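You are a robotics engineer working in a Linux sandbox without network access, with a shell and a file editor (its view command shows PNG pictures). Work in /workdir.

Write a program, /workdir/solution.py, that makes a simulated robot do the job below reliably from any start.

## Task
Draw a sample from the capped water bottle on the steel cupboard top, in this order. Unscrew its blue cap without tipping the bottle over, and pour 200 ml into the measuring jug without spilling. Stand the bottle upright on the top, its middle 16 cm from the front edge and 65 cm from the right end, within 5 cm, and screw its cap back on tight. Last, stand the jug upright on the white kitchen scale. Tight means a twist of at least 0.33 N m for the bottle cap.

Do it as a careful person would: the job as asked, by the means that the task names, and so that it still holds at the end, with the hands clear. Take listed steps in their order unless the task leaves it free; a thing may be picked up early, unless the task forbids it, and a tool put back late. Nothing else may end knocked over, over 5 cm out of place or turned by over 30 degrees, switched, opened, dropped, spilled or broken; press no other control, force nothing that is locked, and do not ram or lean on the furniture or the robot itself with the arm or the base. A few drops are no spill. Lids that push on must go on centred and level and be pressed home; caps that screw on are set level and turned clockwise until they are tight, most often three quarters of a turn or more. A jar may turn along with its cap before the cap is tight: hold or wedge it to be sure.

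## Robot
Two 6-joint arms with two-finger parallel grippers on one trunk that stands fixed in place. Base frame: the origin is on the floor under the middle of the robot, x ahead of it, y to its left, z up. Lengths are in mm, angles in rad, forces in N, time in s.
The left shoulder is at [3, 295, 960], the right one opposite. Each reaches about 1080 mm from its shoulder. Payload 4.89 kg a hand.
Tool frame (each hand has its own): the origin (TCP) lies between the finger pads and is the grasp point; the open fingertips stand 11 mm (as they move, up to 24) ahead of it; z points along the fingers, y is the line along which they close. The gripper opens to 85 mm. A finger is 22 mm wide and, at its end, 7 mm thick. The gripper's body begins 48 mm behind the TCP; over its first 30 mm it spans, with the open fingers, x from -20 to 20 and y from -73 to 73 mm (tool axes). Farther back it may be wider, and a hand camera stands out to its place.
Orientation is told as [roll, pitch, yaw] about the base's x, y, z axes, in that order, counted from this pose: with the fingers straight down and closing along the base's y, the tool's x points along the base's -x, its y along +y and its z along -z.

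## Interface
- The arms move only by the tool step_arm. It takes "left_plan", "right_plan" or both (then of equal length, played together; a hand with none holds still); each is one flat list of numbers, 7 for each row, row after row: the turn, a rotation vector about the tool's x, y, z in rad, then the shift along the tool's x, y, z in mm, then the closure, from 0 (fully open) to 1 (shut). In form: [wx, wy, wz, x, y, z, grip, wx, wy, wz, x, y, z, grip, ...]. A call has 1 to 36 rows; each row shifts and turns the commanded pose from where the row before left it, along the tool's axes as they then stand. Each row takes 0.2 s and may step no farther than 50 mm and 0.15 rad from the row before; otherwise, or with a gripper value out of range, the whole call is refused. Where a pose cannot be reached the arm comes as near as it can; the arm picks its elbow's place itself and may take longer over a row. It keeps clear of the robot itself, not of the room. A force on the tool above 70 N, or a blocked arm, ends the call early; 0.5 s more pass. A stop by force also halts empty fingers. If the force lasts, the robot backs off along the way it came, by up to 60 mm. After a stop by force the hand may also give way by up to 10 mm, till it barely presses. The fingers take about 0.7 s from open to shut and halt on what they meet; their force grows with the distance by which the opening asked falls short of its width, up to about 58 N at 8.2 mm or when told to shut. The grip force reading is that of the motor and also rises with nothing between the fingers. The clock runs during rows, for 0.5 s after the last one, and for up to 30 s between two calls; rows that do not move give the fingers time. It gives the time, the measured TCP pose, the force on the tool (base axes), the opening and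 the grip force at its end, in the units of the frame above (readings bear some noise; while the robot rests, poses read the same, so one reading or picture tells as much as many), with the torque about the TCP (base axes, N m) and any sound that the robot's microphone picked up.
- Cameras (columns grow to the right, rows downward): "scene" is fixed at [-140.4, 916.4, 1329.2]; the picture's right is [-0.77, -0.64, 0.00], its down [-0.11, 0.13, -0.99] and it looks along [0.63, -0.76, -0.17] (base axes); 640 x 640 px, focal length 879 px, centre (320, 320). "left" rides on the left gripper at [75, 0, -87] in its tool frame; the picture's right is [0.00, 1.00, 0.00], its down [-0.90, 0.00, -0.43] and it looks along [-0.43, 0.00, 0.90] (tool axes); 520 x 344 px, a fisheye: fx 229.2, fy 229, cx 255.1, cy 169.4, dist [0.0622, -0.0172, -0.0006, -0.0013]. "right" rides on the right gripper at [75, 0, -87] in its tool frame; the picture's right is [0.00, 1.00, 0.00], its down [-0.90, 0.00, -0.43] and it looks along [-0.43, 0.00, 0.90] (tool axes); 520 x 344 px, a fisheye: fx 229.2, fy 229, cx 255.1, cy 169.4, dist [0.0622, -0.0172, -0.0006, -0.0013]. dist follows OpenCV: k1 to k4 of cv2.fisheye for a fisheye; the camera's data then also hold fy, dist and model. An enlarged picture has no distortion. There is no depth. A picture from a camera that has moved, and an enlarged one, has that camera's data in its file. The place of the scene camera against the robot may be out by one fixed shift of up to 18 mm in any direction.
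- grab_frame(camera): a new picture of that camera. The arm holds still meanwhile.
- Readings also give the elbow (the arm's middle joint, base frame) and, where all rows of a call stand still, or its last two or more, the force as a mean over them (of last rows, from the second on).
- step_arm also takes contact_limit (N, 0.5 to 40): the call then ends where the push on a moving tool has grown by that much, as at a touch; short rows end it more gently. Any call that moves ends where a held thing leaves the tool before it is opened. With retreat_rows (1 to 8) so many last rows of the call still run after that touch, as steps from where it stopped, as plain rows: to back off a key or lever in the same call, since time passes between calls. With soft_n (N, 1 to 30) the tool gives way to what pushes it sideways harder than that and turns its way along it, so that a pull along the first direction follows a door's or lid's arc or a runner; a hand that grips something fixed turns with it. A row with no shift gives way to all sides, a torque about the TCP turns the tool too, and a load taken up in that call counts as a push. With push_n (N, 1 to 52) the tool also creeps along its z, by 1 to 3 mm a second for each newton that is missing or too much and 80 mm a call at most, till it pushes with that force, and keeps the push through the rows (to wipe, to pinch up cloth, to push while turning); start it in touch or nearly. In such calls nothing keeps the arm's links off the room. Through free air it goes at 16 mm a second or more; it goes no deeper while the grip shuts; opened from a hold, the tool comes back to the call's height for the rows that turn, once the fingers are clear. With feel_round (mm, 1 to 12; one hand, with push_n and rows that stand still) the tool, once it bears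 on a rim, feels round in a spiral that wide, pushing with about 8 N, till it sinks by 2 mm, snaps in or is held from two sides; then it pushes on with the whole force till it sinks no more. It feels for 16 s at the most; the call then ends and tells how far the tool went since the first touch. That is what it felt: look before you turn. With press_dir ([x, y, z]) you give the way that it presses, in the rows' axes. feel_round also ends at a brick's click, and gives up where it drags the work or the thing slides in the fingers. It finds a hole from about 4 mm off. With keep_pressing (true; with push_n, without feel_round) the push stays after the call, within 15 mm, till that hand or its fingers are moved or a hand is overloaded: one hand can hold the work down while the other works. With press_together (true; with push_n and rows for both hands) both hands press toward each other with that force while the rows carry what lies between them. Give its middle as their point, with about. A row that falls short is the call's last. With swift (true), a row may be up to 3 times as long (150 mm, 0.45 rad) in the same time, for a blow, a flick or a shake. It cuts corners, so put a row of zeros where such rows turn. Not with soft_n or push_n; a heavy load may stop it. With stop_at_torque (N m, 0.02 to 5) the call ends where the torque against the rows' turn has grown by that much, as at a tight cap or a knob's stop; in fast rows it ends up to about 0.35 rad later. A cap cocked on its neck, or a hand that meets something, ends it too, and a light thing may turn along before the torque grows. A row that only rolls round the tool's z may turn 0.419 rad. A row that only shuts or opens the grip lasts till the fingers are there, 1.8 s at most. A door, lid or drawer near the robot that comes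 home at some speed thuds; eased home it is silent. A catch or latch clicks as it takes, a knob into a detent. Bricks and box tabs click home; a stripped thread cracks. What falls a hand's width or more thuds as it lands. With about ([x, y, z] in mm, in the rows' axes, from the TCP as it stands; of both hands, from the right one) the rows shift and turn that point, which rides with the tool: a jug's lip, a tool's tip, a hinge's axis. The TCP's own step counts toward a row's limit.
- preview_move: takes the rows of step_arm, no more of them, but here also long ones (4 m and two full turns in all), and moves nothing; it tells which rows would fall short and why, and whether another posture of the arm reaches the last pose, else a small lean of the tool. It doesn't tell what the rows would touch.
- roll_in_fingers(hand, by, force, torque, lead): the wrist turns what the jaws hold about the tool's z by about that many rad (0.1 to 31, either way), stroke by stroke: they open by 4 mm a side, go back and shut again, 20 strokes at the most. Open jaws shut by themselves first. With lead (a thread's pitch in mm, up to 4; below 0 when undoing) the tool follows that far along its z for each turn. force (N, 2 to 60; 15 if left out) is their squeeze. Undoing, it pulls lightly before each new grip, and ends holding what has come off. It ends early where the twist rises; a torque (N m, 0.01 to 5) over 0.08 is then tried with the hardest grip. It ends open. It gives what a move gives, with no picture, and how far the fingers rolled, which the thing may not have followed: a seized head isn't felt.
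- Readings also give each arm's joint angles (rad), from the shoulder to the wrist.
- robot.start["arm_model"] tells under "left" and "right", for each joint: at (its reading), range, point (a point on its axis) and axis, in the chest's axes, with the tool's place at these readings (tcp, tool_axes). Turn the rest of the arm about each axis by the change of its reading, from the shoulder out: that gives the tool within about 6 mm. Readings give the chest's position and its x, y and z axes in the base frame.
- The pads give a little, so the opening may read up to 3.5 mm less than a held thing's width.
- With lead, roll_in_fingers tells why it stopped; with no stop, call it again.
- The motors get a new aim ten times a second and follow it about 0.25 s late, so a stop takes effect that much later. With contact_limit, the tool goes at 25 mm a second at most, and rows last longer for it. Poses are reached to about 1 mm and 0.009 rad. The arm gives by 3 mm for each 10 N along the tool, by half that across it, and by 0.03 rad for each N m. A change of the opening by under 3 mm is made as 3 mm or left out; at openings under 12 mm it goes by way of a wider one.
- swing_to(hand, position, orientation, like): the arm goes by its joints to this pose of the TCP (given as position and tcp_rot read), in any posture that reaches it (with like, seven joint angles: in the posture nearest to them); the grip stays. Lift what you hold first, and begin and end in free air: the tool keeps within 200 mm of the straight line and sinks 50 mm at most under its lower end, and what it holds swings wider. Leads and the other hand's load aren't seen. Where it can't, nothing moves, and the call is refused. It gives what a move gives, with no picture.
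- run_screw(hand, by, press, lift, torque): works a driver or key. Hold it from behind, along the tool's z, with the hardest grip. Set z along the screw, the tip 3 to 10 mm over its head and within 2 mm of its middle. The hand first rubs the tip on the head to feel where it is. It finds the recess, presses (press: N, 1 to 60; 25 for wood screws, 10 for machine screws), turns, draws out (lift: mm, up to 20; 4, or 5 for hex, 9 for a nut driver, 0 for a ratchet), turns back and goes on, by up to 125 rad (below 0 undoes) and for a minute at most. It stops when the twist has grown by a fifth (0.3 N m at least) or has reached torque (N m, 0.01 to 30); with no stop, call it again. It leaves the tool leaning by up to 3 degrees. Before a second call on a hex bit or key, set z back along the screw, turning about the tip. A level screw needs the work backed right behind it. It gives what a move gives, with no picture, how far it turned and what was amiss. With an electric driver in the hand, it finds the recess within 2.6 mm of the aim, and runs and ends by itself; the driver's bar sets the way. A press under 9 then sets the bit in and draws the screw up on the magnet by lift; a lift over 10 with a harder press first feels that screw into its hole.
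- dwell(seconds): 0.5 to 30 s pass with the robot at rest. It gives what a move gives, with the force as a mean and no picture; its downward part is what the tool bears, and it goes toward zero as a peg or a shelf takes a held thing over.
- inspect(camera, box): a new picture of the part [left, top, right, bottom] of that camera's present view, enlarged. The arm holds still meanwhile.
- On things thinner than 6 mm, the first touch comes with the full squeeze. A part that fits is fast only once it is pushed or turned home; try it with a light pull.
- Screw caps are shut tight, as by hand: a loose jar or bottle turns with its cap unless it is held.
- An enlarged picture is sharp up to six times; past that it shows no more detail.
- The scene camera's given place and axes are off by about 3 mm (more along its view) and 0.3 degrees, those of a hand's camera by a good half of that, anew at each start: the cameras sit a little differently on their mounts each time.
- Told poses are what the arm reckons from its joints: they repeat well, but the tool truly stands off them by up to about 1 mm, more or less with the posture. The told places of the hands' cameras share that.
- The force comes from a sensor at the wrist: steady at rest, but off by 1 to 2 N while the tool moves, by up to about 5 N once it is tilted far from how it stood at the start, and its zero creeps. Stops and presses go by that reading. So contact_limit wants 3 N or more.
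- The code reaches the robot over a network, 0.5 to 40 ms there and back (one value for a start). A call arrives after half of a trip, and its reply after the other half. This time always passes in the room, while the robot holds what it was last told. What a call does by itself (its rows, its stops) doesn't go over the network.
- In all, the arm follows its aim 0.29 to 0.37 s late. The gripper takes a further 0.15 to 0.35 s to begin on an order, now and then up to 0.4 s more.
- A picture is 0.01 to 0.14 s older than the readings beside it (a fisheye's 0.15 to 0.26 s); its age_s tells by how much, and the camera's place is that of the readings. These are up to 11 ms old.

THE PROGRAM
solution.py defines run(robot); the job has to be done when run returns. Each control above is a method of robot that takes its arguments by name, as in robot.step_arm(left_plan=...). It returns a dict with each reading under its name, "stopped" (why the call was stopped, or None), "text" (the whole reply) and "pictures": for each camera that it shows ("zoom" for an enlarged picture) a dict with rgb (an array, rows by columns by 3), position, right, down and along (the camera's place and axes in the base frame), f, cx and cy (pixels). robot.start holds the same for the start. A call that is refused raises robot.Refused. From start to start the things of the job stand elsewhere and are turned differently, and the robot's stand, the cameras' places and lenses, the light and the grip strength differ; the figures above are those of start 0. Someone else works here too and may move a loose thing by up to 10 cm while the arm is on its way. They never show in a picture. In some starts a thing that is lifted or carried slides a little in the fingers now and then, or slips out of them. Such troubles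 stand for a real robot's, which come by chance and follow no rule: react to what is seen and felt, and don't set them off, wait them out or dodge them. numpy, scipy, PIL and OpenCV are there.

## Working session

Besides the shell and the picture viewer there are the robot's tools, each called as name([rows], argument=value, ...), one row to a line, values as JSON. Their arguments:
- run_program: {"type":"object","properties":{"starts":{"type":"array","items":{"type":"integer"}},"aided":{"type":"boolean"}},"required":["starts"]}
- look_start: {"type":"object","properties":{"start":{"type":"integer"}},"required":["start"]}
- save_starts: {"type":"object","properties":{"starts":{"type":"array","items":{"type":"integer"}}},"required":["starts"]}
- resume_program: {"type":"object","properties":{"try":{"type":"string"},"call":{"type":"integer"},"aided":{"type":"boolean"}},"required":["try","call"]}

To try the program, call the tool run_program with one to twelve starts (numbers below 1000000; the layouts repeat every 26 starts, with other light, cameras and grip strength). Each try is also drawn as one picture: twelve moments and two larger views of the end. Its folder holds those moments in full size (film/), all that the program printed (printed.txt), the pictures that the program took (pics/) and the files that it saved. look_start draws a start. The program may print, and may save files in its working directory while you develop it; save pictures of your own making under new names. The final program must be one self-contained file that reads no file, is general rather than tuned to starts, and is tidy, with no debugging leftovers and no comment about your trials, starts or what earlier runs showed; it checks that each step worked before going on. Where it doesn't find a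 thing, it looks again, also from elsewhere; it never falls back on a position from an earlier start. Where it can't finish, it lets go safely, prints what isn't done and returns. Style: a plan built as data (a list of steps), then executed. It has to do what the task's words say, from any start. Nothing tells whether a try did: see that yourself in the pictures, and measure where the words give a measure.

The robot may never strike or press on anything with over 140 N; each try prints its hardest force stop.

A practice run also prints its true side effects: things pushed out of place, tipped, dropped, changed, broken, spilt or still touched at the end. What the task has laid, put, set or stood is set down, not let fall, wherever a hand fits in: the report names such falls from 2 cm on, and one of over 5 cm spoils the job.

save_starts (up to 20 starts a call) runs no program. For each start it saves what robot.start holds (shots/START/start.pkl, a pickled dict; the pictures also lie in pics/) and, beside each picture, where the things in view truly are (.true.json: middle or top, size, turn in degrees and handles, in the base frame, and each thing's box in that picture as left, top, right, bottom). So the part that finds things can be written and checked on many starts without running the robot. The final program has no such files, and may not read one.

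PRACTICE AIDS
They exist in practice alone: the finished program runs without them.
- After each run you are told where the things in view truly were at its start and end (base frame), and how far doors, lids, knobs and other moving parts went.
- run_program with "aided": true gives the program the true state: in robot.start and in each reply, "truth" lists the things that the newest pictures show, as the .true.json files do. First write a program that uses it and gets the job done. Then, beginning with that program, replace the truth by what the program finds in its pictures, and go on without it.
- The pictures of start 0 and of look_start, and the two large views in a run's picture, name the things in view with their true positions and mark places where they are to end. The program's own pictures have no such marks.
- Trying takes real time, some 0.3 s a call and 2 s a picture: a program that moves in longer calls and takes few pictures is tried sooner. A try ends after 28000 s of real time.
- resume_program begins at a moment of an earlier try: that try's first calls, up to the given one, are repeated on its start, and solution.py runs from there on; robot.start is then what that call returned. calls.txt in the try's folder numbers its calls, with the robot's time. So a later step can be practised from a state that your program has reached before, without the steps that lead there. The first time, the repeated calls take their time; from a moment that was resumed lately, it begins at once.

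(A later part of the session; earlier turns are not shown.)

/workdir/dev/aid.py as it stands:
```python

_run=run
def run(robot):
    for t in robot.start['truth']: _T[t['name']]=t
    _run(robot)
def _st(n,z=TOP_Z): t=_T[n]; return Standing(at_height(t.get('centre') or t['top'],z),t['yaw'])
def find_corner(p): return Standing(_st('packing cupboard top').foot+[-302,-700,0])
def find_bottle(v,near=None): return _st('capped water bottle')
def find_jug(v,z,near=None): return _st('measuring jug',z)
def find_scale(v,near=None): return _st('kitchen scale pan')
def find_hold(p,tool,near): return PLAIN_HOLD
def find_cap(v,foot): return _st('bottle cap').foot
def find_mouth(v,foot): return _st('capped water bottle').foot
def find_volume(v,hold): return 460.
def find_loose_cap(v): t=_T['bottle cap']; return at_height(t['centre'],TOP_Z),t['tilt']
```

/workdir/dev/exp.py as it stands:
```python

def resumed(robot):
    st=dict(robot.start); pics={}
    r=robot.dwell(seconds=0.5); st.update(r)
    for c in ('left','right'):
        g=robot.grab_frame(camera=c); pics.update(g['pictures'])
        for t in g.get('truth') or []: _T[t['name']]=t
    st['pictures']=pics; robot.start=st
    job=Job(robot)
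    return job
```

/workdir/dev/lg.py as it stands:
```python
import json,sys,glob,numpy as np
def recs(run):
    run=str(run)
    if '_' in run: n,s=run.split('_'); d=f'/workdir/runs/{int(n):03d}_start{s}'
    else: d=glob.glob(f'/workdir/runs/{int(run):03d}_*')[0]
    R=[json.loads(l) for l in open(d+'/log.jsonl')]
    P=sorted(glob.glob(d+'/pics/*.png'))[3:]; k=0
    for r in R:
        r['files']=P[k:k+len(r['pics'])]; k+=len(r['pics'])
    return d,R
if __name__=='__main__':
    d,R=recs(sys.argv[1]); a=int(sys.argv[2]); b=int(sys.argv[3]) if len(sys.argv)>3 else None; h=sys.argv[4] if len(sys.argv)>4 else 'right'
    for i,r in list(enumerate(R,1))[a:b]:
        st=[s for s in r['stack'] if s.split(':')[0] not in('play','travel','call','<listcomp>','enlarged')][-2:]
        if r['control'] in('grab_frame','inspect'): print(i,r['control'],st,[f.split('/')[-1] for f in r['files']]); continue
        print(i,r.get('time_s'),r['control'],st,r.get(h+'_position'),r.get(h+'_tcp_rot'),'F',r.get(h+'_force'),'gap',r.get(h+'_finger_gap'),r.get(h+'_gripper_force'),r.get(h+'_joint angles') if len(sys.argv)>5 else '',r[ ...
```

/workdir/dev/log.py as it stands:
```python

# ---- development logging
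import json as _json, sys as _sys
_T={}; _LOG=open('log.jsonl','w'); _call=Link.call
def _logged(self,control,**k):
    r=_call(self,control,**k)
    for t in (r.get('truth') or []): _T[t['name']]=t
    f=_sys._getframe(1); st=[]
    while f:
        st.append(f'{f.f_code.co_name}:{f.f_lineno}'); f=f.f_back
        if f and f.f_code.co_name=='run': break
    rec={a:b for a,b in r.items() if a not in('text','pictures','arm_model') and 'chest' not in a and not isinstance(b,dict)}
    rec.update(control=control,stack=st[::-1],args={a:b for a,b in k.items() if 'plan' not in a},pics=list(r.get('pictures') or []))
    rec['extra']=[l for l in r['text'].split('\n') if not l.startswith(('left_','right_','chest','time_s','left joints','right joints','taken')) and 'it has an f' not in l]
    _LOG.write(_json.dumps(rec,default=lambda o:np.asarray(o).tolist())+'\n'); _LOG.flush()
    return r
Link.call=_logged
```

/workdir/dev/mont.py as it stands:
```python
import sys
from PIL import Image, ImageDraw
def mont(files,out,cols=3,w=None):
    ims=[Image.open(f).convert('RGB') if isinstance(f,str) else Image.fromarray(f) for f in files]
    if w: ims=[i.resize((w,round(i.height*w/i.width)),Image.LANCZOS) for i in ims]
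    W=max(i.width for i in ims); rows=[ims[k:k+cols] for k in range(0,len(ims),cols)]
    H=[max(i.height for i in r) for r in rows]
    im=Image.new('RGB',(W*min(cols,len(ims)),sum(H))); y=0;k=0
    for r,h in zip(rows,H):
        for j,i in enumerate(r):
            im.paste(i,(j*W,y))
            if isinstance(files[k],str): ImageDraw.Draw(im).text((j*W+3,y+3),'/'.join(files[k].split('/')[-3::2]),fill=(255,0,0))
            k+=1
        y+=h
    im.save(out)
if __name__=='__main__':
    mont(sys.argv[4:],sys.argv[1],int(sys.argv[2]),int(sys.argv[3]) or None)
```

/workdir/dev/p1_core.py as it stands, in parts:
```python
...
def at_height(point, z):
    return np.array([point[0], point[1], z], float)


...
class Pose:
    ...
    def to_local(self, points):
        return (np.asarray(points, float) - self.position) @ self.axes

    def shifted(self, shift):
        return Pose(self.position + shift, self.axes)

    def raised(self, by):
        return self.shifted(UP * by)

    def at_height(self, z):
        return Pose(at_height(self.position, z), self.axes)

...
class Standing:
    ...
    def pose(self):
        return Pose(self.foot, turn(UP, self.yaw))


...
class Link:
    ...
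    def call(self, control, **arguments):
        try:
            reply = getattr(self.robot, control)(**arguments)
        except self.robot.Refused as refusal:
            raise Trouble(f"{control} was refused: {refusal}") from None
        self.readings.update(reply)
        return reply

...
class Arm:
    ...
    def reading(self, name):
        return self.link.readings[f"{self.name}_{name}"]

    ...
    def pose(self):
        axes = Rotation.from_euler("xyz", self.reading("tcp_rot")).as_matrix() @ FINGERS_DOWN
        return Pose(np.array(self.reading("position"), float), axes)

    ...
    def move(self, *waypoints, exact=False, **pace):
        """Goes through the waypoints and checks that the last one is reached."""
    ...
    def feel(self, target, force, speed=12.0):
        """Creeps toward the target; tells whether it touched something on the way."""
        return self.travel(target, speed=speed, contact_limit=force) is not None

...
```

```bash
cd /workdir/dev; python3 - <<'E'
from lg import recs
from mont import mont
F=[]
for run in ('13_22','13_10','13_7'):
    d,R=recs(run)
    for i,r in enumerate(R,1):
        if any(s.startswith('screw_cap_on') for s in r['stack']) and not any(s.startswith('centre_over') for s in r['stack']):
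            T={t['name']:t for t in r.get('truth') or []}
            if run=='13_22': print(i,r['control'],r.get('right_position'),r.get('right_force'),[(T[n]['centre'],T[n]['tilt']) for n in('bottle cap','capped water bottle') if n in T])
    f=[r['files'][0] for r in R if r['control'] in('inspect','grab_frame') and any(s.startswith('screw_cap_on') for s in r['stack'])]
    F+=f[:12] if run=='13_22' else f[6:12] if run=='13_10' else []
mont(F,'/tmp/a.png',4,480)
E
```

```text
113 step_arm [749.5, -198.9, 1209.2] [-1.2, 1.1, 0.3] [([825.0, -306.0, 907.0], 0), ([751.0, -201.0, 1017.0], 0)]
118 step_arm [750.6, -200.6, 1209.6] [0.0, 1.5, -0.5] [([825.0, -306.0, 907.0], 0), ([751.0, -201.0, 1017.0], 0)]
119 step_arm [815.8, -294.6, 1208.9] [-1.1, 0.9, 0.8] [([825.0, -306.0, 907.0], 0), ([751.0, -201.0, 1017.0], 0)]
120 step_arm [818.6, -299.7, 1207.6] [-1.1, 1.2, 0.2] [([825.0, -306.0, 907.0], 0), ([751.0, -201.0, 1017.0], 0)]
121 step_arm [818.9, -301.1, 1207.9] [-1.1, 1.8, 0.2] [([825.0, -306.0, 907.0], 0), ([751.0, -201.0, 1017.0], 0)]
122 step_arm [819.4, -302.4, 1207.7] [-1.1, 0.6, -0.2] [([825.0, -306.0, 907.0], 0), ([751.0, -201.0, 1017.0], 0)]
123 grab_frame None None [([825.0, -306.0, 907.0], 0), ([751.0, -201.0, 1017.0], 0)]
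124 inspect None None [([825.0, -306.0, 907.0], 0), ([751.0, -201.0, 1017.0], 0)]
125 step_arm [820.0, -303.0, 1208.3] [-1.7, 1.2, -0.6] [([825.0, -306.0, 907.0], 0), ([751.0, -201.0, 1017.0], 0)]
126 step_arm [820.6, -304.4, 1207.8] [-1.3, 1.7, -0.6] [([825.0, -306.0, 907.0], 0), ([751.0, -201.0, 1017.0], 0)]
127 step_arm [820.6, -304.4, 1207.9] [-1.2, 1.4, -0.3] [([825.0, -306.0, 907.0], 0), ([751.0, -201.0, 1017.0], 0)]
128 step_arm [821.5, -304.9, 1206.6] [-1.3, 1.8, -0.2] [([825.0, -306.0, 907.0], 0), ([751.0, -201.0, 1017.0], 0)]
129 step_arm [823.9, -305.8, 990.5] [-0.9, 0.5, 0.6] [([825.0, -306.0, 907.0], 0), ([751.0, -201.0, 1017.0], 0)]
130 inspect None None [([825.0, -306.0, 907.0], 0), ([751.0, -201.0, 1017.0], 0)]
131 step_arm [823.8, -305.7, 990.3] [-0.6, 1.0, -0.5] [([825.0, -306.0, 907.0], 0), ([751.0, -201.0, 1017.0], 0)]
132 inspect None None [([825.0, -306.0, 907.0], 0), ([751.0, -201.0, 1017.0], 0)]
133 step_arm [823.7, -305.7, 950.2] [-1.2, 0.7, -0.2] [([825.0, -306.0, 907.0], 0), ([751.0, -201.0, 1017.0], 0)]
134 step_arm [823.7, -305.7, 950.3] [-0.8, 1.1, -0.1] [([825.0, -306.0, 907.0], 0), ([751.0, -201.0, 1017.0], 0)]
135 step_arm [824.6, -306.3, 950.2] [-0.5, 1.0, 0.0] [([825.0, -306.0, 907.0], 0), ([751.0, -201.0, 1017.0], 0)]
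136 step_arm [824.9, -305.8, 925.1] [-0.8, 0.4, -0.3] [([825.0, -306.0, 907.0], 0), ([751.0, -201.0, 1017.0], 0)]
137 step_arm [824.9, -305.6, 925.3] [-0.7, 1.0, 0.1] [([825.0, -307.0, 907.0], 0), ([751.0, -201.0, 1017.0], 0)]
138 inspect None None [([825.0, -307.0, 907.0], 0), ([751.0, -201.0, 1017.0], 0)]
139 step_arm [824.4, -306.5, 1185.0] [-0.6, 0.9, -0.8] [([824.0, -307.0, 1166.0], 0), ([751.0, -201.0, 1017.0], 0)]
140 step_arm [750.5, -201.1, 1185.0] [-0.4, 0.5, 0.0] [([750.0, -202.0, 1167.0], 0), ([751.0, -201.0, 1017.0], 0)]
141 step_arm [750.5, -201.5, 1167.6] [-0.7, 0.5, 1.2] [([751.0, -202.0, 1149.0], 0), ([751.0, -201.0, 1017.0], 0)]
142 inspect None None [([751.0, -202.0, 1149.0], 0), ([751.0, -201.0, 1017.0], 0)]
143 grab_frame None None [([751.0, -202.0, 1149.0], 0), ([751.0, -201.0, 1017.0], 0)]
144 step_arm [750.6, -201.4, 1159.2] [-0.7, 0.6, 1.2] [([750.0, -202.0, 1141.0], 0), ([751.0, -201.0, 1017.0], 0)]
145 step_arm [750.7, -201.4, 1159.2] [-0.7, 1.3, 0.1] [([750.0, -203.0, 1134.0], 26), ([751.0, -201.0, 1017.0], 0)]
146 step_arm [750.9, -200.5, 1148.9] [-0.9, 1.0, 1.2] [([750.0, -203.0, 1134.0], 26), ([751.0, -201.0, 1017.0], 0)]
147 inspect None None [([750.0, -203.0, 1134.0], 26), ([751.0, -201.0, 1017.0], 0)]
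148 grab_frame None None [([750.0, -203.0, 1134.0], 26), ([751.0, -201.0, 1017.0], 0)]
149 roll_in_fingers [749.6, -199.7, 1148.6] [-0.3, 1.1, 0.1] []
150 step_arm [749.6, -199.7, 1148.6] [-0.4, 0.7, -0.2] []
151 step_arm [749.6, -199.7, 1148.6] [-0.3, 0.4, 0.4] []
152 step_arm [749.2, -199.4, 1148.6] [-1.9, 1.4, 0.4] []
153 step_arm [749.4, -199.6, 1148.6] [-3.4, 3.0, 0.7] []
154 step_arm [749.3, -199.6, 1148.7] [-0.6, 0.9, 0.7] []
155 step_arm [749.8, -200.0, 1203.4] [-0.4, 0.8, -0.1] []
156 grab_frame None None []
157 grab_frame None None []
```

View /tmp/a.png

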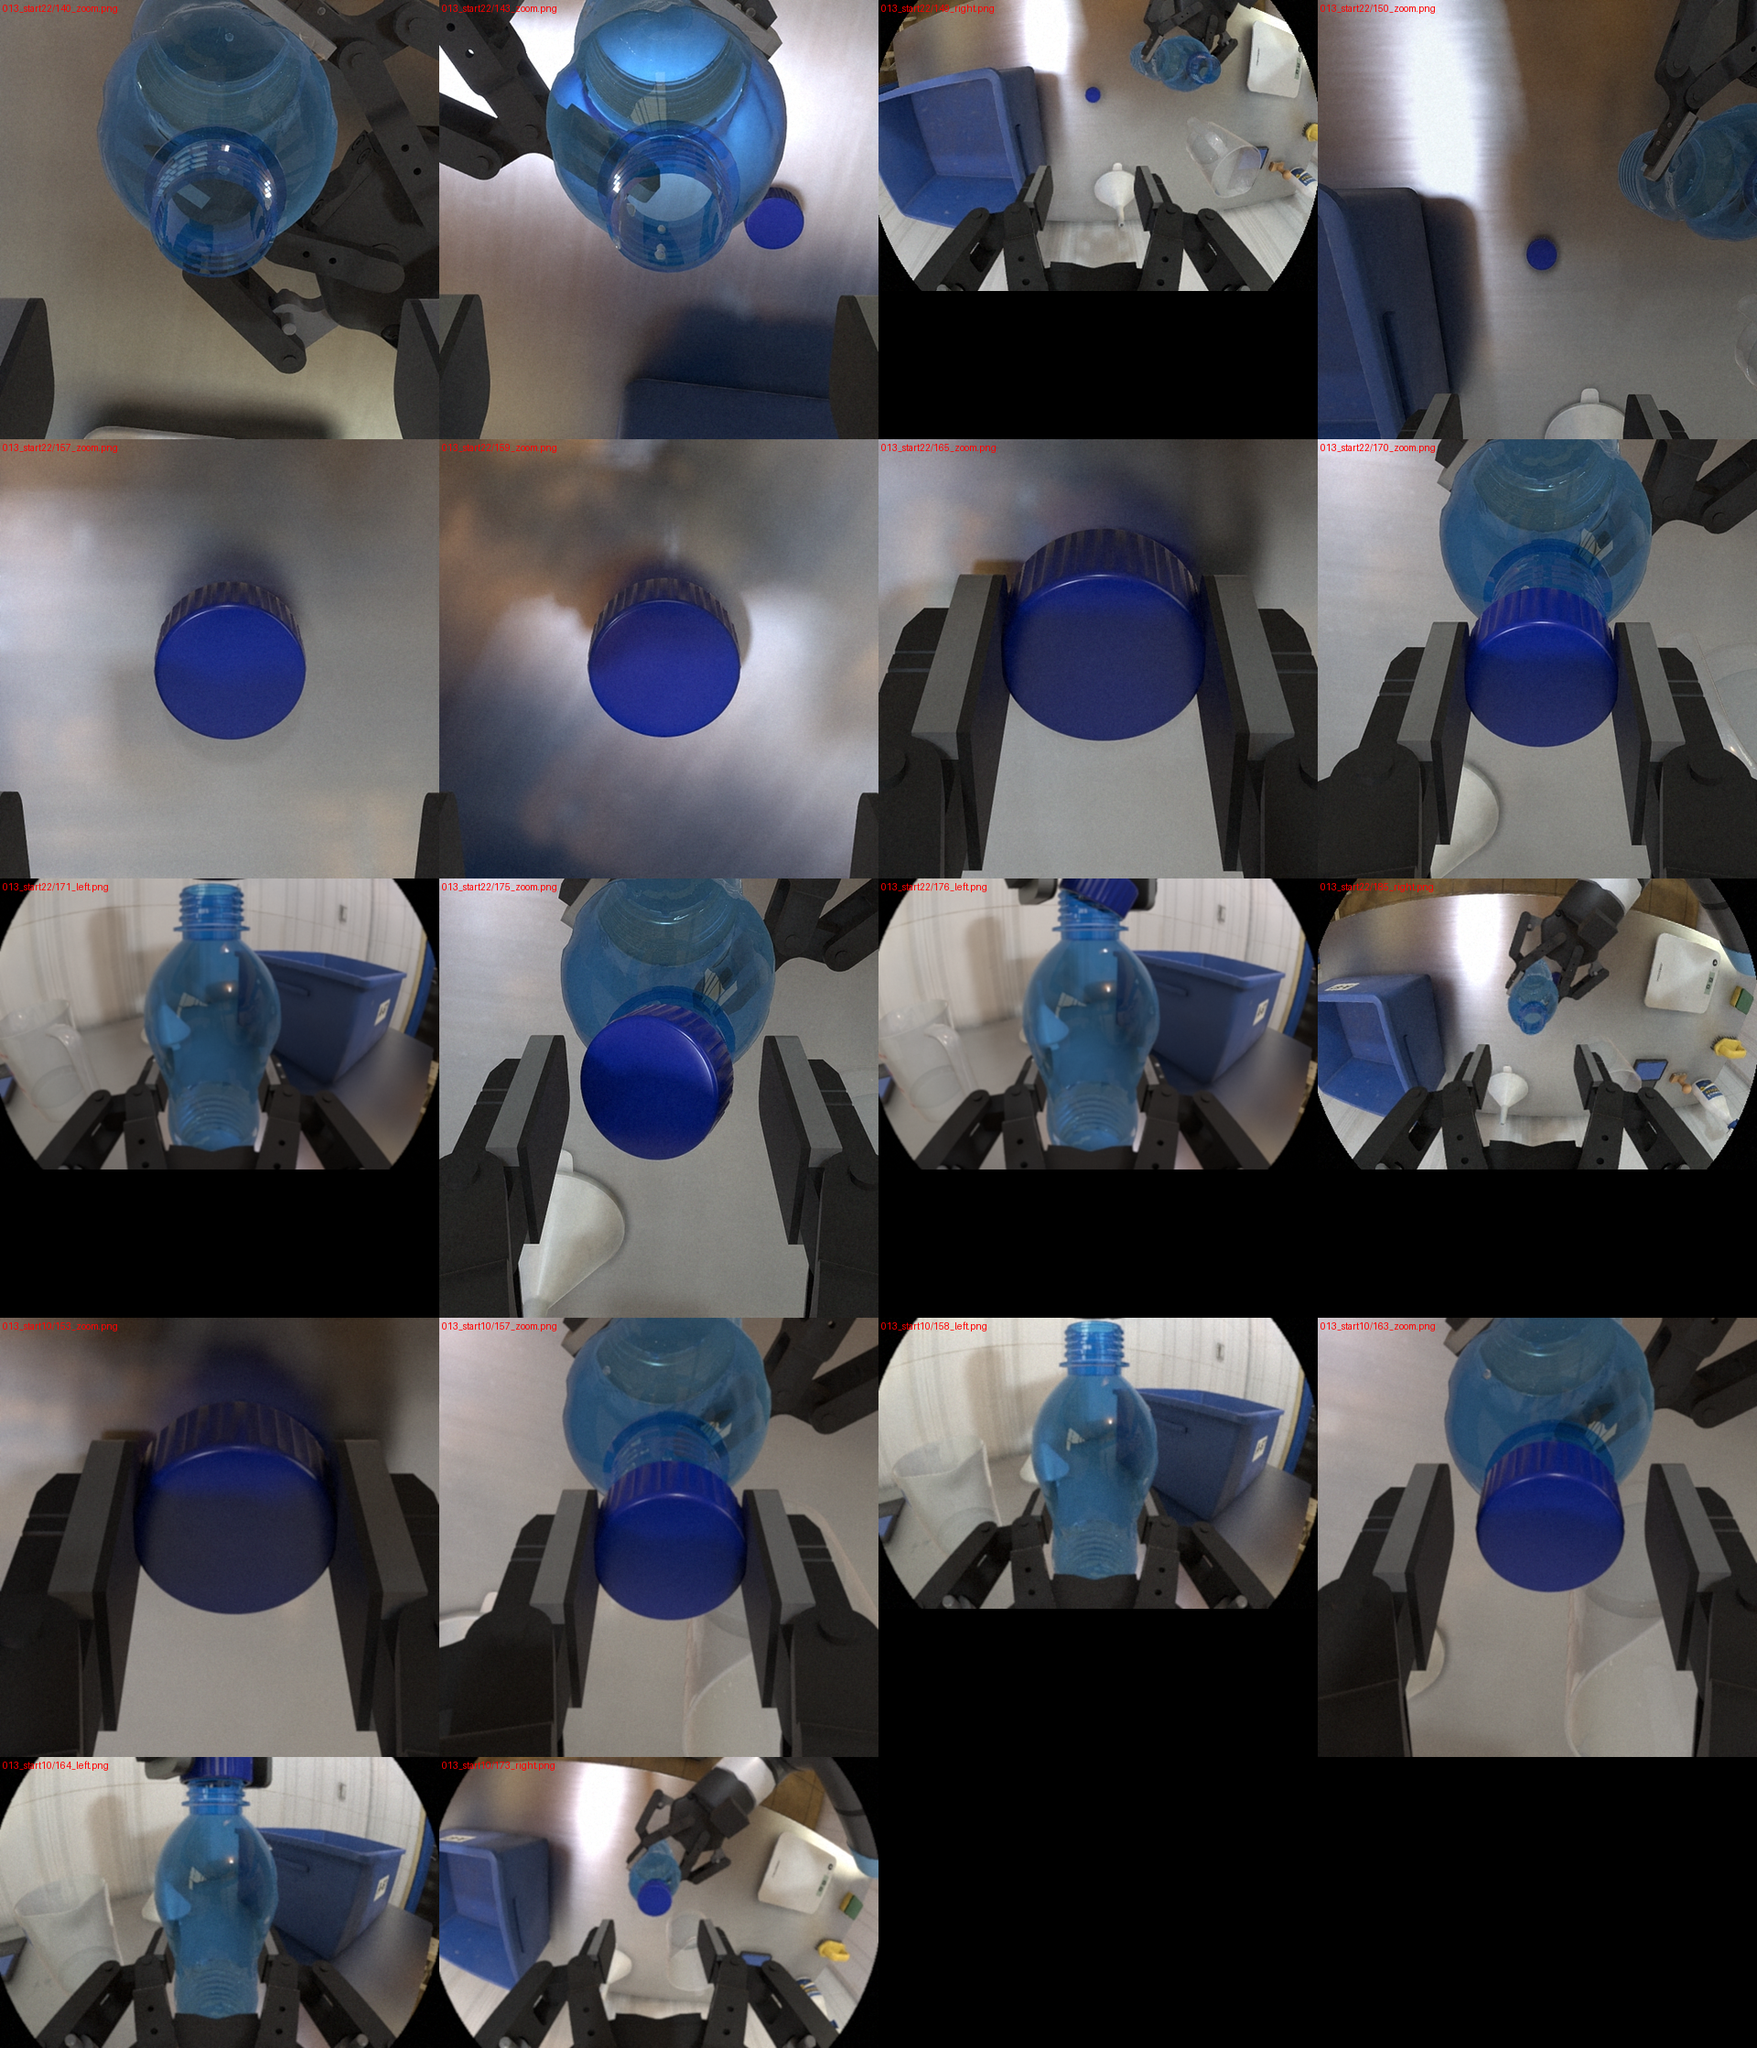

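```bash
cd /workdir/dev; cat > x3.py <<'E'
def run(robot):
    j=resumed(robot); L=j.left; A=j.right; A.closure=1.0
    L.closure=1-43/85
    p=A.pose
    for off in ((0,0),(0,1.5),(0,3),(2,1),(-2,1),(3,3),(-3,-2),(0,5),(1,1)):
        q=p.shifted([*off,0])
        A.move(q,speed=30,exact=True)
        t=A.feel(q.raised(-24),5); z1=A.pose.position.copy()
        c=_T['bottle cap']; s=''
        if z1[2]>1155:
            r=j.link.call('step_arm',right_plan=[0,0,0,0,0,0,1]*3,push_n=8,feel_round=4)
            s=r['text'].split('chest axes')[1].split('\n',1)[1][:300]; A.aim=A.pose
        print(off,t,z1,'->',A.pose.position,A.reading('force'),_T['bottle cap']['centre'],_T['bottle cap']['tilt'],_T['capped water bottle']['centre'],j.link.readings['time_s'],s)
        A.move(A.pose.at_height(p.position[2]),speed=30)
        print('   up',A.gap,A.pose.to_local(_T['bottle cap']['centre']).round(1))
E
cat p1_core.py p3_steps.py log.py aid.py exp.py x3.py > ../solution.py
```

```text
(no output)
```

resume_program(try="013_start22", call=141, aided=true)

```text
start 22: the program ran to its end; ended at 379 s after 39 calls; force stops 1, the hardest at 70 N; side effects: sealed is still touched; sealed/cap is still touched; picture: runs/019_start22/film.png
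truly, at the start (base frame, mm): capped water bottle middle [743.0, -148.0, 1017.0], turned 6.0 degrees; measuring jug middle [925.0, -45.0, 972.0], turned -133.0 degrees; packing cupboard top top [892.0, -150.0, 900.0], turned -90.0 degrees; kitchen scale pan top [715.0, 144.0, 918.0], turned 180.0 degrees; bottle cap middle [743.0, -148.0, 1130.0], turned 6.0 degrees
truly, at the end (base frame, mm): capped water bottle middle [751.0, -200.0, 1017.0], turned 6.0 degrees; measuring jug middle [925.0, -45.0, 972.0], turned -133.0 degrees; packing cupboard top top [892.0, -150.0, 900.0], turned -90.0 degrees; kitchen scale pan top [715.0, 144.0, 918.0], turned 180.0 degrees; bottle cap middle [752.0, -201.0, 1149.0], turned 5.0 degrees; funnel middle [1058.0, -250.0, 962.0], turned 180.0 degrees; kitchen scale middle [715.0, 162.0, 909.0], turned 180.0 degrees; delivery crate middle [898.0, -610.0, 990.0], turned -90.0 degrees
(0, 0) True [ 750.4 -201.1 1159.1] -> [ 752.4 -199.7 1152.1] [-0.6, 0.5, 1.5] [752.0, -201.0, 1134.0] 1 [751.0, -201.0, 1017.0] 300.0 stopped in row 3 (right hand): it sank and bears again, or is held from two sides; the commanded pose is now the measured one
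   up 30.8 [ 0.5 -1.1 18.2]
(0, 1.5) True [ 751.1 -200.1 1152. ] -> [ 751.1 -200.1 1152. ] [-0.1, 0.8, 0.0] [751.0, -201.0, 1134.0] 0 [751.0, -201.0, 1017.0] 304.4 
   up 30.8 [ 0.4 -1.3 18.2]
(0, 3) True [ 750.2 -197.3 1159.2] -> [ 752.  -200.6 1151.9] [-0.5, 0.7, 1.1] [752.0, -202.0, 1134.0] 0 [752.0, -201.0, 1017.0] 315.3 stopped in row 3 (right hand): it sank and bears again, or is held from two sides; the commanded pose is now the measured one
   up 30.8 [ 0.6 -1.3 18. ]
(2, 1) True [ 752.  -200.1 1151.8] -> [ 752.  -200.1 1151.8] [-0.7, 0.7, 1.8] [752.0, -201.0, 1134.0] 0 [751.0, -201.0, 1017.0] 319.6 
   up 30.8 [ 0.9 -0.5 18.4]
(-2, 1) True [ 749.3 -200.4 1159.3] -> [ 751.9 -200.3 1152.2] [-0.1, 1.3, 1.2] [752.0, -201.0, 1134.0] 1 [750.0, -200.0, 1017.0] 330.1 stopped in row 3 (right hand): it sank and bears again, or is held from two sides; the commanded pose is now the measured one
   up 30.8 [ 0.  -1.  18.1]
(3, 3) True [ 753.6 -198.  1159.6] -> [ 752.4 -201.  1152.2] [-0.9, 0.6, 1.7] [752.0, -202.0, 1134.0] 1 [750.0, -200.0, 1017.0] 342.1 stopped in row 3 (right hand): it sank and bears again, or is held from two sides; the commanded pose is now the measured one
   up 30.8 [ 0.6 -1.1 18. ]
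(-3, -2) True [ 747.7 -203.6 1159.9] -> [ 751.6 -203.5 1152.3] [0.1, 1.4, 1.6] [751.0, -204.0, 1134.0] 1 [750.0, -200.0, 1017.0] 356.2 stopped in row 3 (right hand): it sank and bears again, or is held from two sides; the commanded pose is now the measured one
   up 30.8 [ 0.8 -0.9 18.2]
(0, 5) True [ 750.6 -196.3 1159.5] -> [ 752.7 -200.9 1152.4] [-2.3, 2.4, -2.6] [752.0, -202.0, 1134.0] 1 [750.0, -200.0, 1018.0] 370.6 stops so far: 1, the hardest at 70 N
stopped in row 3 (left hand): the force on the tool passed its limit at 70 N (the readings are from after the stop); the commanded pose is now the measured one
   up 30.8 [ 0.2 -1.4 18.1]
(1, 1) True [ 751.7 -199.7 1152. ] -> [ 751.7 -199.7 1152. ] [0.0, 1.9, 1.3] [751.0, -201.0, 1134.0] 0 [751.0, -200.0, 1017.0] 377.6 
   up 30.8 [ 0.5 -1.3 18.2]
```

```bash
cd /workdir; ls; ls dev; cat dev/p1_core.py
```

```text
dev
pics
runs
shots
solution.py
start0
aid.py
base.py
cam.py
e1.py
e2.py
e3.py
e4.py
e5.py
exp.py
grips.py
kin.py
lg.py
log.py
mont.py
p1_core.py
p3_steps.py
p3_steps_v1.py
reach.py
slip.py
vol.py
x1.py
x2.py
x3.py
"""Draws a 200 ml sample from a capped water bottle into a measuring jug.

The left hand holds and pours the bottle and carries the jug; the right hand
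works the cap and does most of the looking. Lengths are in mm, volumes in ml,
angles in degrees unless a name or a comment says otherwise.
"""
import itertools
import warnings
from dataclasses import dataclass

import cv2
import numpy as np
from scipy import ndimage, optimize
from scipy.spatial.transform import Rotation

# ---------------------------------------------------------------- the task

SAMPLE_ML = 200
PLACE_FROM_FRONT = 160
PLACE_FROM_RIGHT = 650
PLACE_TOLERANCE = 50
TIGHT_NM = 0.33

# ------------------------------------------------------ shapes of the things

TOP_Z = 900.0
TOP_DEPTH = 600.0
BOTTLE_PROFILE = np.array([  # height, outer radius
    (0, 22), (5, 28), (12, 31), (105, 31), (120, 28.3), (138, 25.1), (155, 26.5),
    (170, 29.5), (182, 31.3), (192, 30), (202, 25.5), (210, 18.5), (215, 12.5), (234, 12.5)])
BOTTLE_WALL = 0.5
WAIST_Z = 138.0
MOUTH_Z = 234.0
MOUTH_RADIUS = 11.0
CAP_TOP_Z = 237.0
CAP_RADIUS = 15.4
CAP_HEIGHT = 14.0
CAP_LEAD = 3.0
JUG_HEIGHT = 145.0
JUG_RIM_RADIUS = 57.0
JUG_FOOT_RADIUS = 51.0
SCALE_HEIGHT = 18.0

# ------------------------------------------------------------------ geometry

UP = np.array([0.0, 0.0, 1.0])
AHEAD = np.array([1.0, 0.0, 0.0])
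FINGERS_DOWN = np.diag([-1.0, 1.0, -1.0])


class Trouble(Exception):
    """A step could not be done, or its check failed."""


class Slipped(Trouble):
    """A held thing has left the fingers."""


def unit(vector):
    return vector / np.linalg.norm(vector, axis=-1, keepdims=True)


def heading(angle):
    """Level unit vectors at these angles from the base's x."""
    angle = np.radians(angle)
    return np.stack([np.cos(angle), np.sin(angle), np.zeros_like(angle)], -1)


def bearing(vector):
    return float(np.degrees(np.arctan2(vector[1], vector[0])))


def wrapped(angle):
    return (angle + 180) % 360 - 180


def apart(a, b):
    """Distance in plan."""
    return float(np.hypot(a[0] - b[0], a[1] - b[1]))


def at_height(point, z):
    return np.array([point[0], point[1], z], float)


def turn(axis, angle):
    return Rotation.from_rotvec(np.asarray(axis, float) * np.radians(angle)).as_matrix()


def turn_onto(a, b):
    """The least rotation that takes direction a to direction b."""
    return Rotation.align_vectors([b], [a])[0].as_matrix()


def lean(axis):
    """The angle of a unit vector from the vertical."""
    return float(np.degrees(np.arccos(np.clip(axis[2], -1, 1))))


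def pointing(yaw, dip=0.0, roll=0.0):
    """Tool axes with the fingers along yaw, dipped under the horizon; at roll 0 the camera is on top."""
    level = heading(yaw)
    axes = np.column_stack([UP, np.cross(level, UP), level])
    return axes @ turn([0, -1, 0], dip) @ turn(UP, roll)


@dataclass(frozen=True)
class Pose:
    position: np.ndarray
    axes: np.ndarray

    def to_base(self, points):
        return np.asarray(points, float) @ self.axes.T + self.position

    def to_local(self, points):
        return (np.asarray(points, float) - self.position) @ self.axes

    def shifted(self, shift):
        return Pose(self.position + shift, self.axes)

    def raised(self, by):
        return self.shifted(UP * by)

    def at_height(self, z):
        return Pose(at_height(self.position, z), self.axes)

    def backed(self, by):
        return self.shifted(-by * self.axes[:, 2])

    def rolled(self, by):
        return Pose(self.position, self.axes @ turn(UP, by))

    def step_to(self, other):
        """The rotation vector (rad) and the shift that lead to the other pose, in this pose's axes."""
        return Rotation.from_matrix(self.axes.T @ other.axes).as_rotvec(), self.to_local(other.position)

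    def toward(self, other, part):
        spin, shift = self.step_to(other)
        return Pose(self.to_base(shift * part), self.axes @ Rotation.from_rotvec(spin * part).as_matrix())


@dataclass(frozen=True)
class Standing:
    """A thing that stands upright: the middle of its foot and its turn."""
    foot: np.ndarray
    yaw: float = 0.0

    @property
    def pose(self):
        return Pose(self.foot, turn(UP, self.yaw))


# ------------------------------------------------------- reach and clearance

ARM_BASES = {"left": np.array([60.0, 420.0, 960.0]), "right": np.array([60.0, -420.0, 960.0])}
ARM_LENGTH = 817.0
WRIST_BEHIND_TCP = 242.0
WRIST_LINK = 100.0
WRIST_OFFSET = 134.0


def wrist(hand, pose, high):
    """The first wrist joint's place and the reach that is left, with that joint over or under the tool."""
    base = ARM_BASES[hand]
    centre = pose.backed(WRIST_BEHIND_TCP).position
    skew = np.degrees(np.arcsin(min(1.0, WRIST_OFFSET / apart(centre, base))))
    outward = heading(bearing(centre - base) + (skew if hand == "left" else -skew))
    link = unit(np.cross(np.cross(UP, outward), pose.axes[:, 2]))
    joint = centre + WRIST_LINK * (-link if high else link)
    return joint, ARM_LENGTH - np.hypot((joint - base) @ outward, joint[2] - base[2])


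def hand_balls(hand, pose, high, gap, fingers=True):
    """Balls (x, y, z, radius) that cover a hand and its wrist."""
    balls = [(0, 0, -72, 30), (0, 0, -105, 42), (0, 0, -145, 42), (0, 0, -185, 42),
             (0, 0, -WRIST_BEHIND_TCP, 60), (82, 0, -101, 26), (-50, 0, -125, 30)]
    if fingers:
        for side in (-1, 1):
            balls += [(0, side * (gap / 2 + 4), z, 12) for z in (12, -5)]
            balls += [(0, side * (gap / 2 + 14), -32, 20), (0, side * max(gap / 2 + 12, 44), -65, 23)]
    balls = np.array(balls, float)
    balls[:, :3] = pose.to_base(balls[:, :3])
    return np.vstack([balls, [*wrist(hand, pose, high)[0], 62]])


def bottle_radius(height):
    return np.interp(height, *BOTTLE_PROFILE.T)


def bottle_balls(foot, axis):
    heights = np.r_[16:190:16, 222]
    return np.column_stack([foot + heights[:, None] * axis, np.maximum(bottle_radius(heights), 17) + 1])


def bottle_posts(bottle):
    """Upright cylinders (x, y, radius, top) that cover the standing bottle."""
    x, y, z = bottle.foot
    return [(x, y, 32, z + 212), (x, y, 17, z + CAP_TOP_Z)]


def jug_posts(jug):
    """Upright cylinders that cover the jug's body, spout and handle."""
    top = jug.foot[2] + JUG_HEIGHT + 3
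    parts = ((0, JUG_RIM_RADIUS + 2), (-60, 16), (66, 14), (80, 14))
    return [(*(jug.foot + out * heading(jug.yaw))[:2], radius, top) for out, radius in parts]


def clearance(balls, posts):
    """The least distance between any ball and any post."""
    posts = np.array(posts, float)
    aside = np.linalg.norm(balls[:, None, :2] - posts[:, :2], axis=-1) - posts[:, 2]
    above = balls[:, None, 2] - posts[:, 3]
    outside = np.hypot(np.maximum(aside, 0), np.maximum(above, 0))
    inside = np.minimum(np.maximum(aside, above), 0)
    return float((outside + inside - balls[:, None, 3]).min())


# ------------------------------------------------------ water in the bottle

SLICE = 0.5
SLICE_HEIGHTS = np.arange(1 + SLICE / 2, MOUTH_Z, SLICE)
SLICE_RADII = bottle_radius(SLICE_HEIGHTS) - BOTTLE_WALL


def volume_under(level, tilt):
    """The water in the tilted bottle when its surface lies so far above the middle of the foot."""
    tilt = np.radians(max(tilt, 0.01))
    dry = np.clip((SLICE_HEIGHTS * np.cos(tilt) - level) / np.sin(tilt) / SLICE_RADII, -1, 1)
    areas = SLICE_RADII ** 2 * (np.arccos(dry) - dry * np.sqrt(1 - dry ** 2))
    return areas.sum() * SLICE / 1000


def level_of(volume, tilt):
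    levels = np.arange(-40.0, 245.0, 1.5)
    return np.interp(volume, [volume_under(level, tilt) for level in levels], levels)


def volume_kept(tilt):
    """What the bottle keeps at this tilt once the flow has ended."""
    lip = MOUTH_Z * np.cos(np.radians(tilt)) - MOUTH_RADIUS * np.sin(np.radians(tilt))
    return volume_under(lip, tilt)


def tilt_keeping(volume):
    tilts = np.arange(100.0, 20.0, -0.25)
    return float(np.interp(volume, [volume_kept(tilt) for tilt in tilts], tilts))


# ------------------------------------------------------------------ the robot

ROW_SECONDS = 0.2
MAX_ROWS = 36
FULL_GAP = 85.0


class Camera:
    """A picture with the geometry of the camera that took it."""

    def __init__(self, picture):
        self.data = picture
        self.rgb = np.asarray(picture["rgb"], np.float32)
        axes = np.column_stack([picture["right"], picture["down"], picture["along"]])
        self.pose = Pose(np.asarray(picture["position"], float), axes)
        self.focal = np.array([picture["f"], picture.get("fy", picture["f"])])
        self.centre = np.array([picture["cx"], picture["cy"]])
        self.fisheye = picture.get("dist")

    def pixels_of_local(self, local):
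        if self.fisheye is None:
            scale = 1 / np.maximum(local[..., 2], 1e-3)
        else:
            radius = np.hypot(local[..., 0], local[..., 1]) + 1e-9
            angle = np.arctan2(radius, local[..., 2])
            scale = angle * np.polyval([*self.fisheye[::-1], 1], angle ** 2) / radius
        return self.centre + self.focal * local[..., :2] * scale[..., None]

    def pixels(self, points):
        return self.pixels_of_local(self.pose.to_local(points))

    def sees(self, points, margin=2):
        pixels = self.pixels(points)
        return ((pixels >= margin) & (pixels <= np.array(self.rgb.shape[1::-1]) - margin)).all(-1)

    def sample(self, image, points):
        """The values of an image of this camera where these points of the room fall."""
        pixels = np.clip(self.pixels(points) - 0.5, -9, 9999).astype(np.float32)
        flat = pixels.reshape(-1, 2)
        grid = np.pad(flat, ((0, -len(flat) % 1024), (0, 0))).reshape(-1, 1024, 2)
        values = cv2.remap(image, grid, None, cv2.INTER_LINEAR, borderMode=cv2.BORDER_REPLICATE)
        return values.reshape(-1, *image.shape[2:])[:len(flat)].reshape(pixels.shape[:-1] + image.shape[2:])


class Link:
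    """Passes calls to the robot and keeps its newest readings."""

    def __init__(self, robot):
        self.robot = robot
        self.readings = dict(robot.start)

    def call(self, control, **arguments):
        try:
            reply = getattr(self.robot, control)(**arguments)
        except self.robot.Refused as refusal:
            raise Trouble(f"{control} was refused: {refusal}") from None
        self.readings.update(reply)
        return reply

    def picture(self, camera):
        return Camera(self.call("grab_frame", camera=camera)["pictures"][camera])

    def enlarged(self, camera, lens, local_target, radius):
        """An enlarged picture of a ball whose middle is given in the camera's axes."""
        middle = lens.pixels_of_local(local_target)
        half = max(lens.focal[0] * np.arctan2(radius, np.linalg.norm(local_target)), 30)
        size = np.array(lens.rgb.shape[1::-1])
        half = min(half, size.min() / 2)
        middle = np.clip(middle, half, size - half)
        box = [int(value) for value in (*(middle - half), *(middle + half))]
        return Camera(self.call("inspect", camera=camera, box=box)["pictures"]["zoom"])


class Arm:
    def __init__(self, link, name):
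        self.link = link
        self.name = name
        self.closure = max(0.0, 1 - self.gap / FULL_GAP)
        self.aim = self.pose
        self.lens = Camera(link.readings["pictures"][name])
        self.mount = Pose(self.pose.to_local(self.lens.pose.position), self.pose.axes.T @ self.lens.pose.axes)

    def reading(self, name):
        return self.link.readings[f"{self.name}_{name}"]

    @property
    def pose(self):
        axes = Rotation.from_euler("xyz", self.reading("tcp_rot")).as_matrix() @ FINGERS_DOWN
        return Pose(np.array(self.reading("position"), float), axes)

    @property
    def gap(self):
        return self.reading("finger_gap")

    def play(self, rows, **options):
        """Runs rows of turn and shift; returns why they were stopped, or None."""
        plan = [float(value) for row in rows for value in (*row, self.closure)]
        stopped = self.link.call("step_arm", **{f"{self.name}_plan": plan}, **options)["stopped"]
        if stopped and "left the tool" in stopped:
            raise Slipped(f"what the {self.name} hand held has slipped out")
        return stopped

    def set_jaws(self, gap):
        self.closure = 1 - gap / FULL_GAP
        self.play([np.zeros(6)])

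    def travel(self, *waypoints, speed=150.0, spin=26.0, **options):
        """Goes through the waypoints, easing in and out; returns why it was stopped, or None."""
        distance, angle = self.miss(self.aim)
        poses = [self.aim.toward(self.pose, 0.3 if distance < 2.5 and angle < 1 else 1.0), *waypoints]
        steps = [a.step_to(b) for a, b in itertools.pairwise(poses)]
        times = np.cumsum([0] + [max(np.degrees(np.linalg.norm(rotation)) / spin,
                                     np.linalg.norm(shift) / speed, 1e-3) for rotation, shift in steps])

        def pose_at(time):
            leg = min(np.searchsorted(times, time, "right"), len(steps)) - 1
            return poses[leg].toward(poses[leg + 1], (time - times[leg]) / (times[leg + 1] - times[leg]))

        calls = int(np.ceil(times[-1] / (ROW_SECONDS * MAX_ROWS)))
        part = np.linspace(0, 1, int(np.ceil(times[-1] / calls / ROW_SECONDS)) + 1)
        for call in range(calls):
            path = [pose_at(time) for time in (call + part ** 2 * (3 - 2 * part)) * times[-1] / calls]
            stopped = self.play([np.concatenate(a.step_to(b)) for a, b in itertools.pairwise(path)], **options)
            if stopped:
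                self.aim = self.pose
                return stopped
        self.aim = waypoints[-1]
        return None

    def miss(self, target):
        rotation, shift = self.pose.step_to(target)
        return np.linalg.norm(shift), np.degrees(np.linalg.norm(rotation))

    def move(self, *waypoints, exact=False, **pace):
        """Goes through the waypoints and checks that the last one is reached."""
        stopped = self.travel(*waypoints, **pace)
        for _ in range(3):
            distance, angle = self.miss(waypoints[-1])
            if stopped or (distance < 1.0 and angle < 0.4) or (not exact and distance < 4 and angle < 1.5):
                break
            stopped = self.travel(waypoints[-1], **pace)
        distance, angle = self.miss(waypoints[-1])
        if stopped or distance > 8 or angle > 3:
            raise Trouble(f"the {self.name} hand did not get to its aim: {stopped or f'{distance:.0f} mm short'}")

    def feel(self, target, force, speed=12.0):
        """Creeps toward the target; tells whether it touched something on the way."""
        return self.travel(target, speed=speed, contact_limit=force) is not None

    def swing(self, target, joints):
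        with warnings.catch_warnings():
            warnings.simplefilter("ignore")
            angles = Rotation.from_matrix(target.axes @ FINGERS_DOWN).as_euler("xyz")
        self.link.call("swing_to", hand=self.name, position=target.position.tolist(),
                       orientation=angles.tolist(), like=list(joints))
        self.move(target)

    def load(self, seconds=1.0):
        """The downward force on the hand, as a mean at rest."""
        return -self.link.call("dwell", seconds=seconds)[f"{self.name}_mean force"][2]

    def picture(self):
        return self.link.picture(self.name)

    def close_up(self, target, radius):
        return self.link.enlarged(self.name, self.lens, self.mount.to_local(self.pose.to_local(target)), radius)

    def viewing(self, eye, target):
        """The pose within reach that puts the camera nearest to eye, with the target in view above the fingers."""
        eye = np.array(eye, float)
        while True:
            sight = target - eye
            axes = pointing(bearing(sight), lean(unit(sight)) - 90 + 11, 180)
            pose = Pose(eye - axes @ self.mount.position, axes)
            if wrist(self.name, pose, False)[1] > 20:
                return pose
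            eye += 10 * unit(at_height(ARM_BASES[self.name], 1250) - eye)
```

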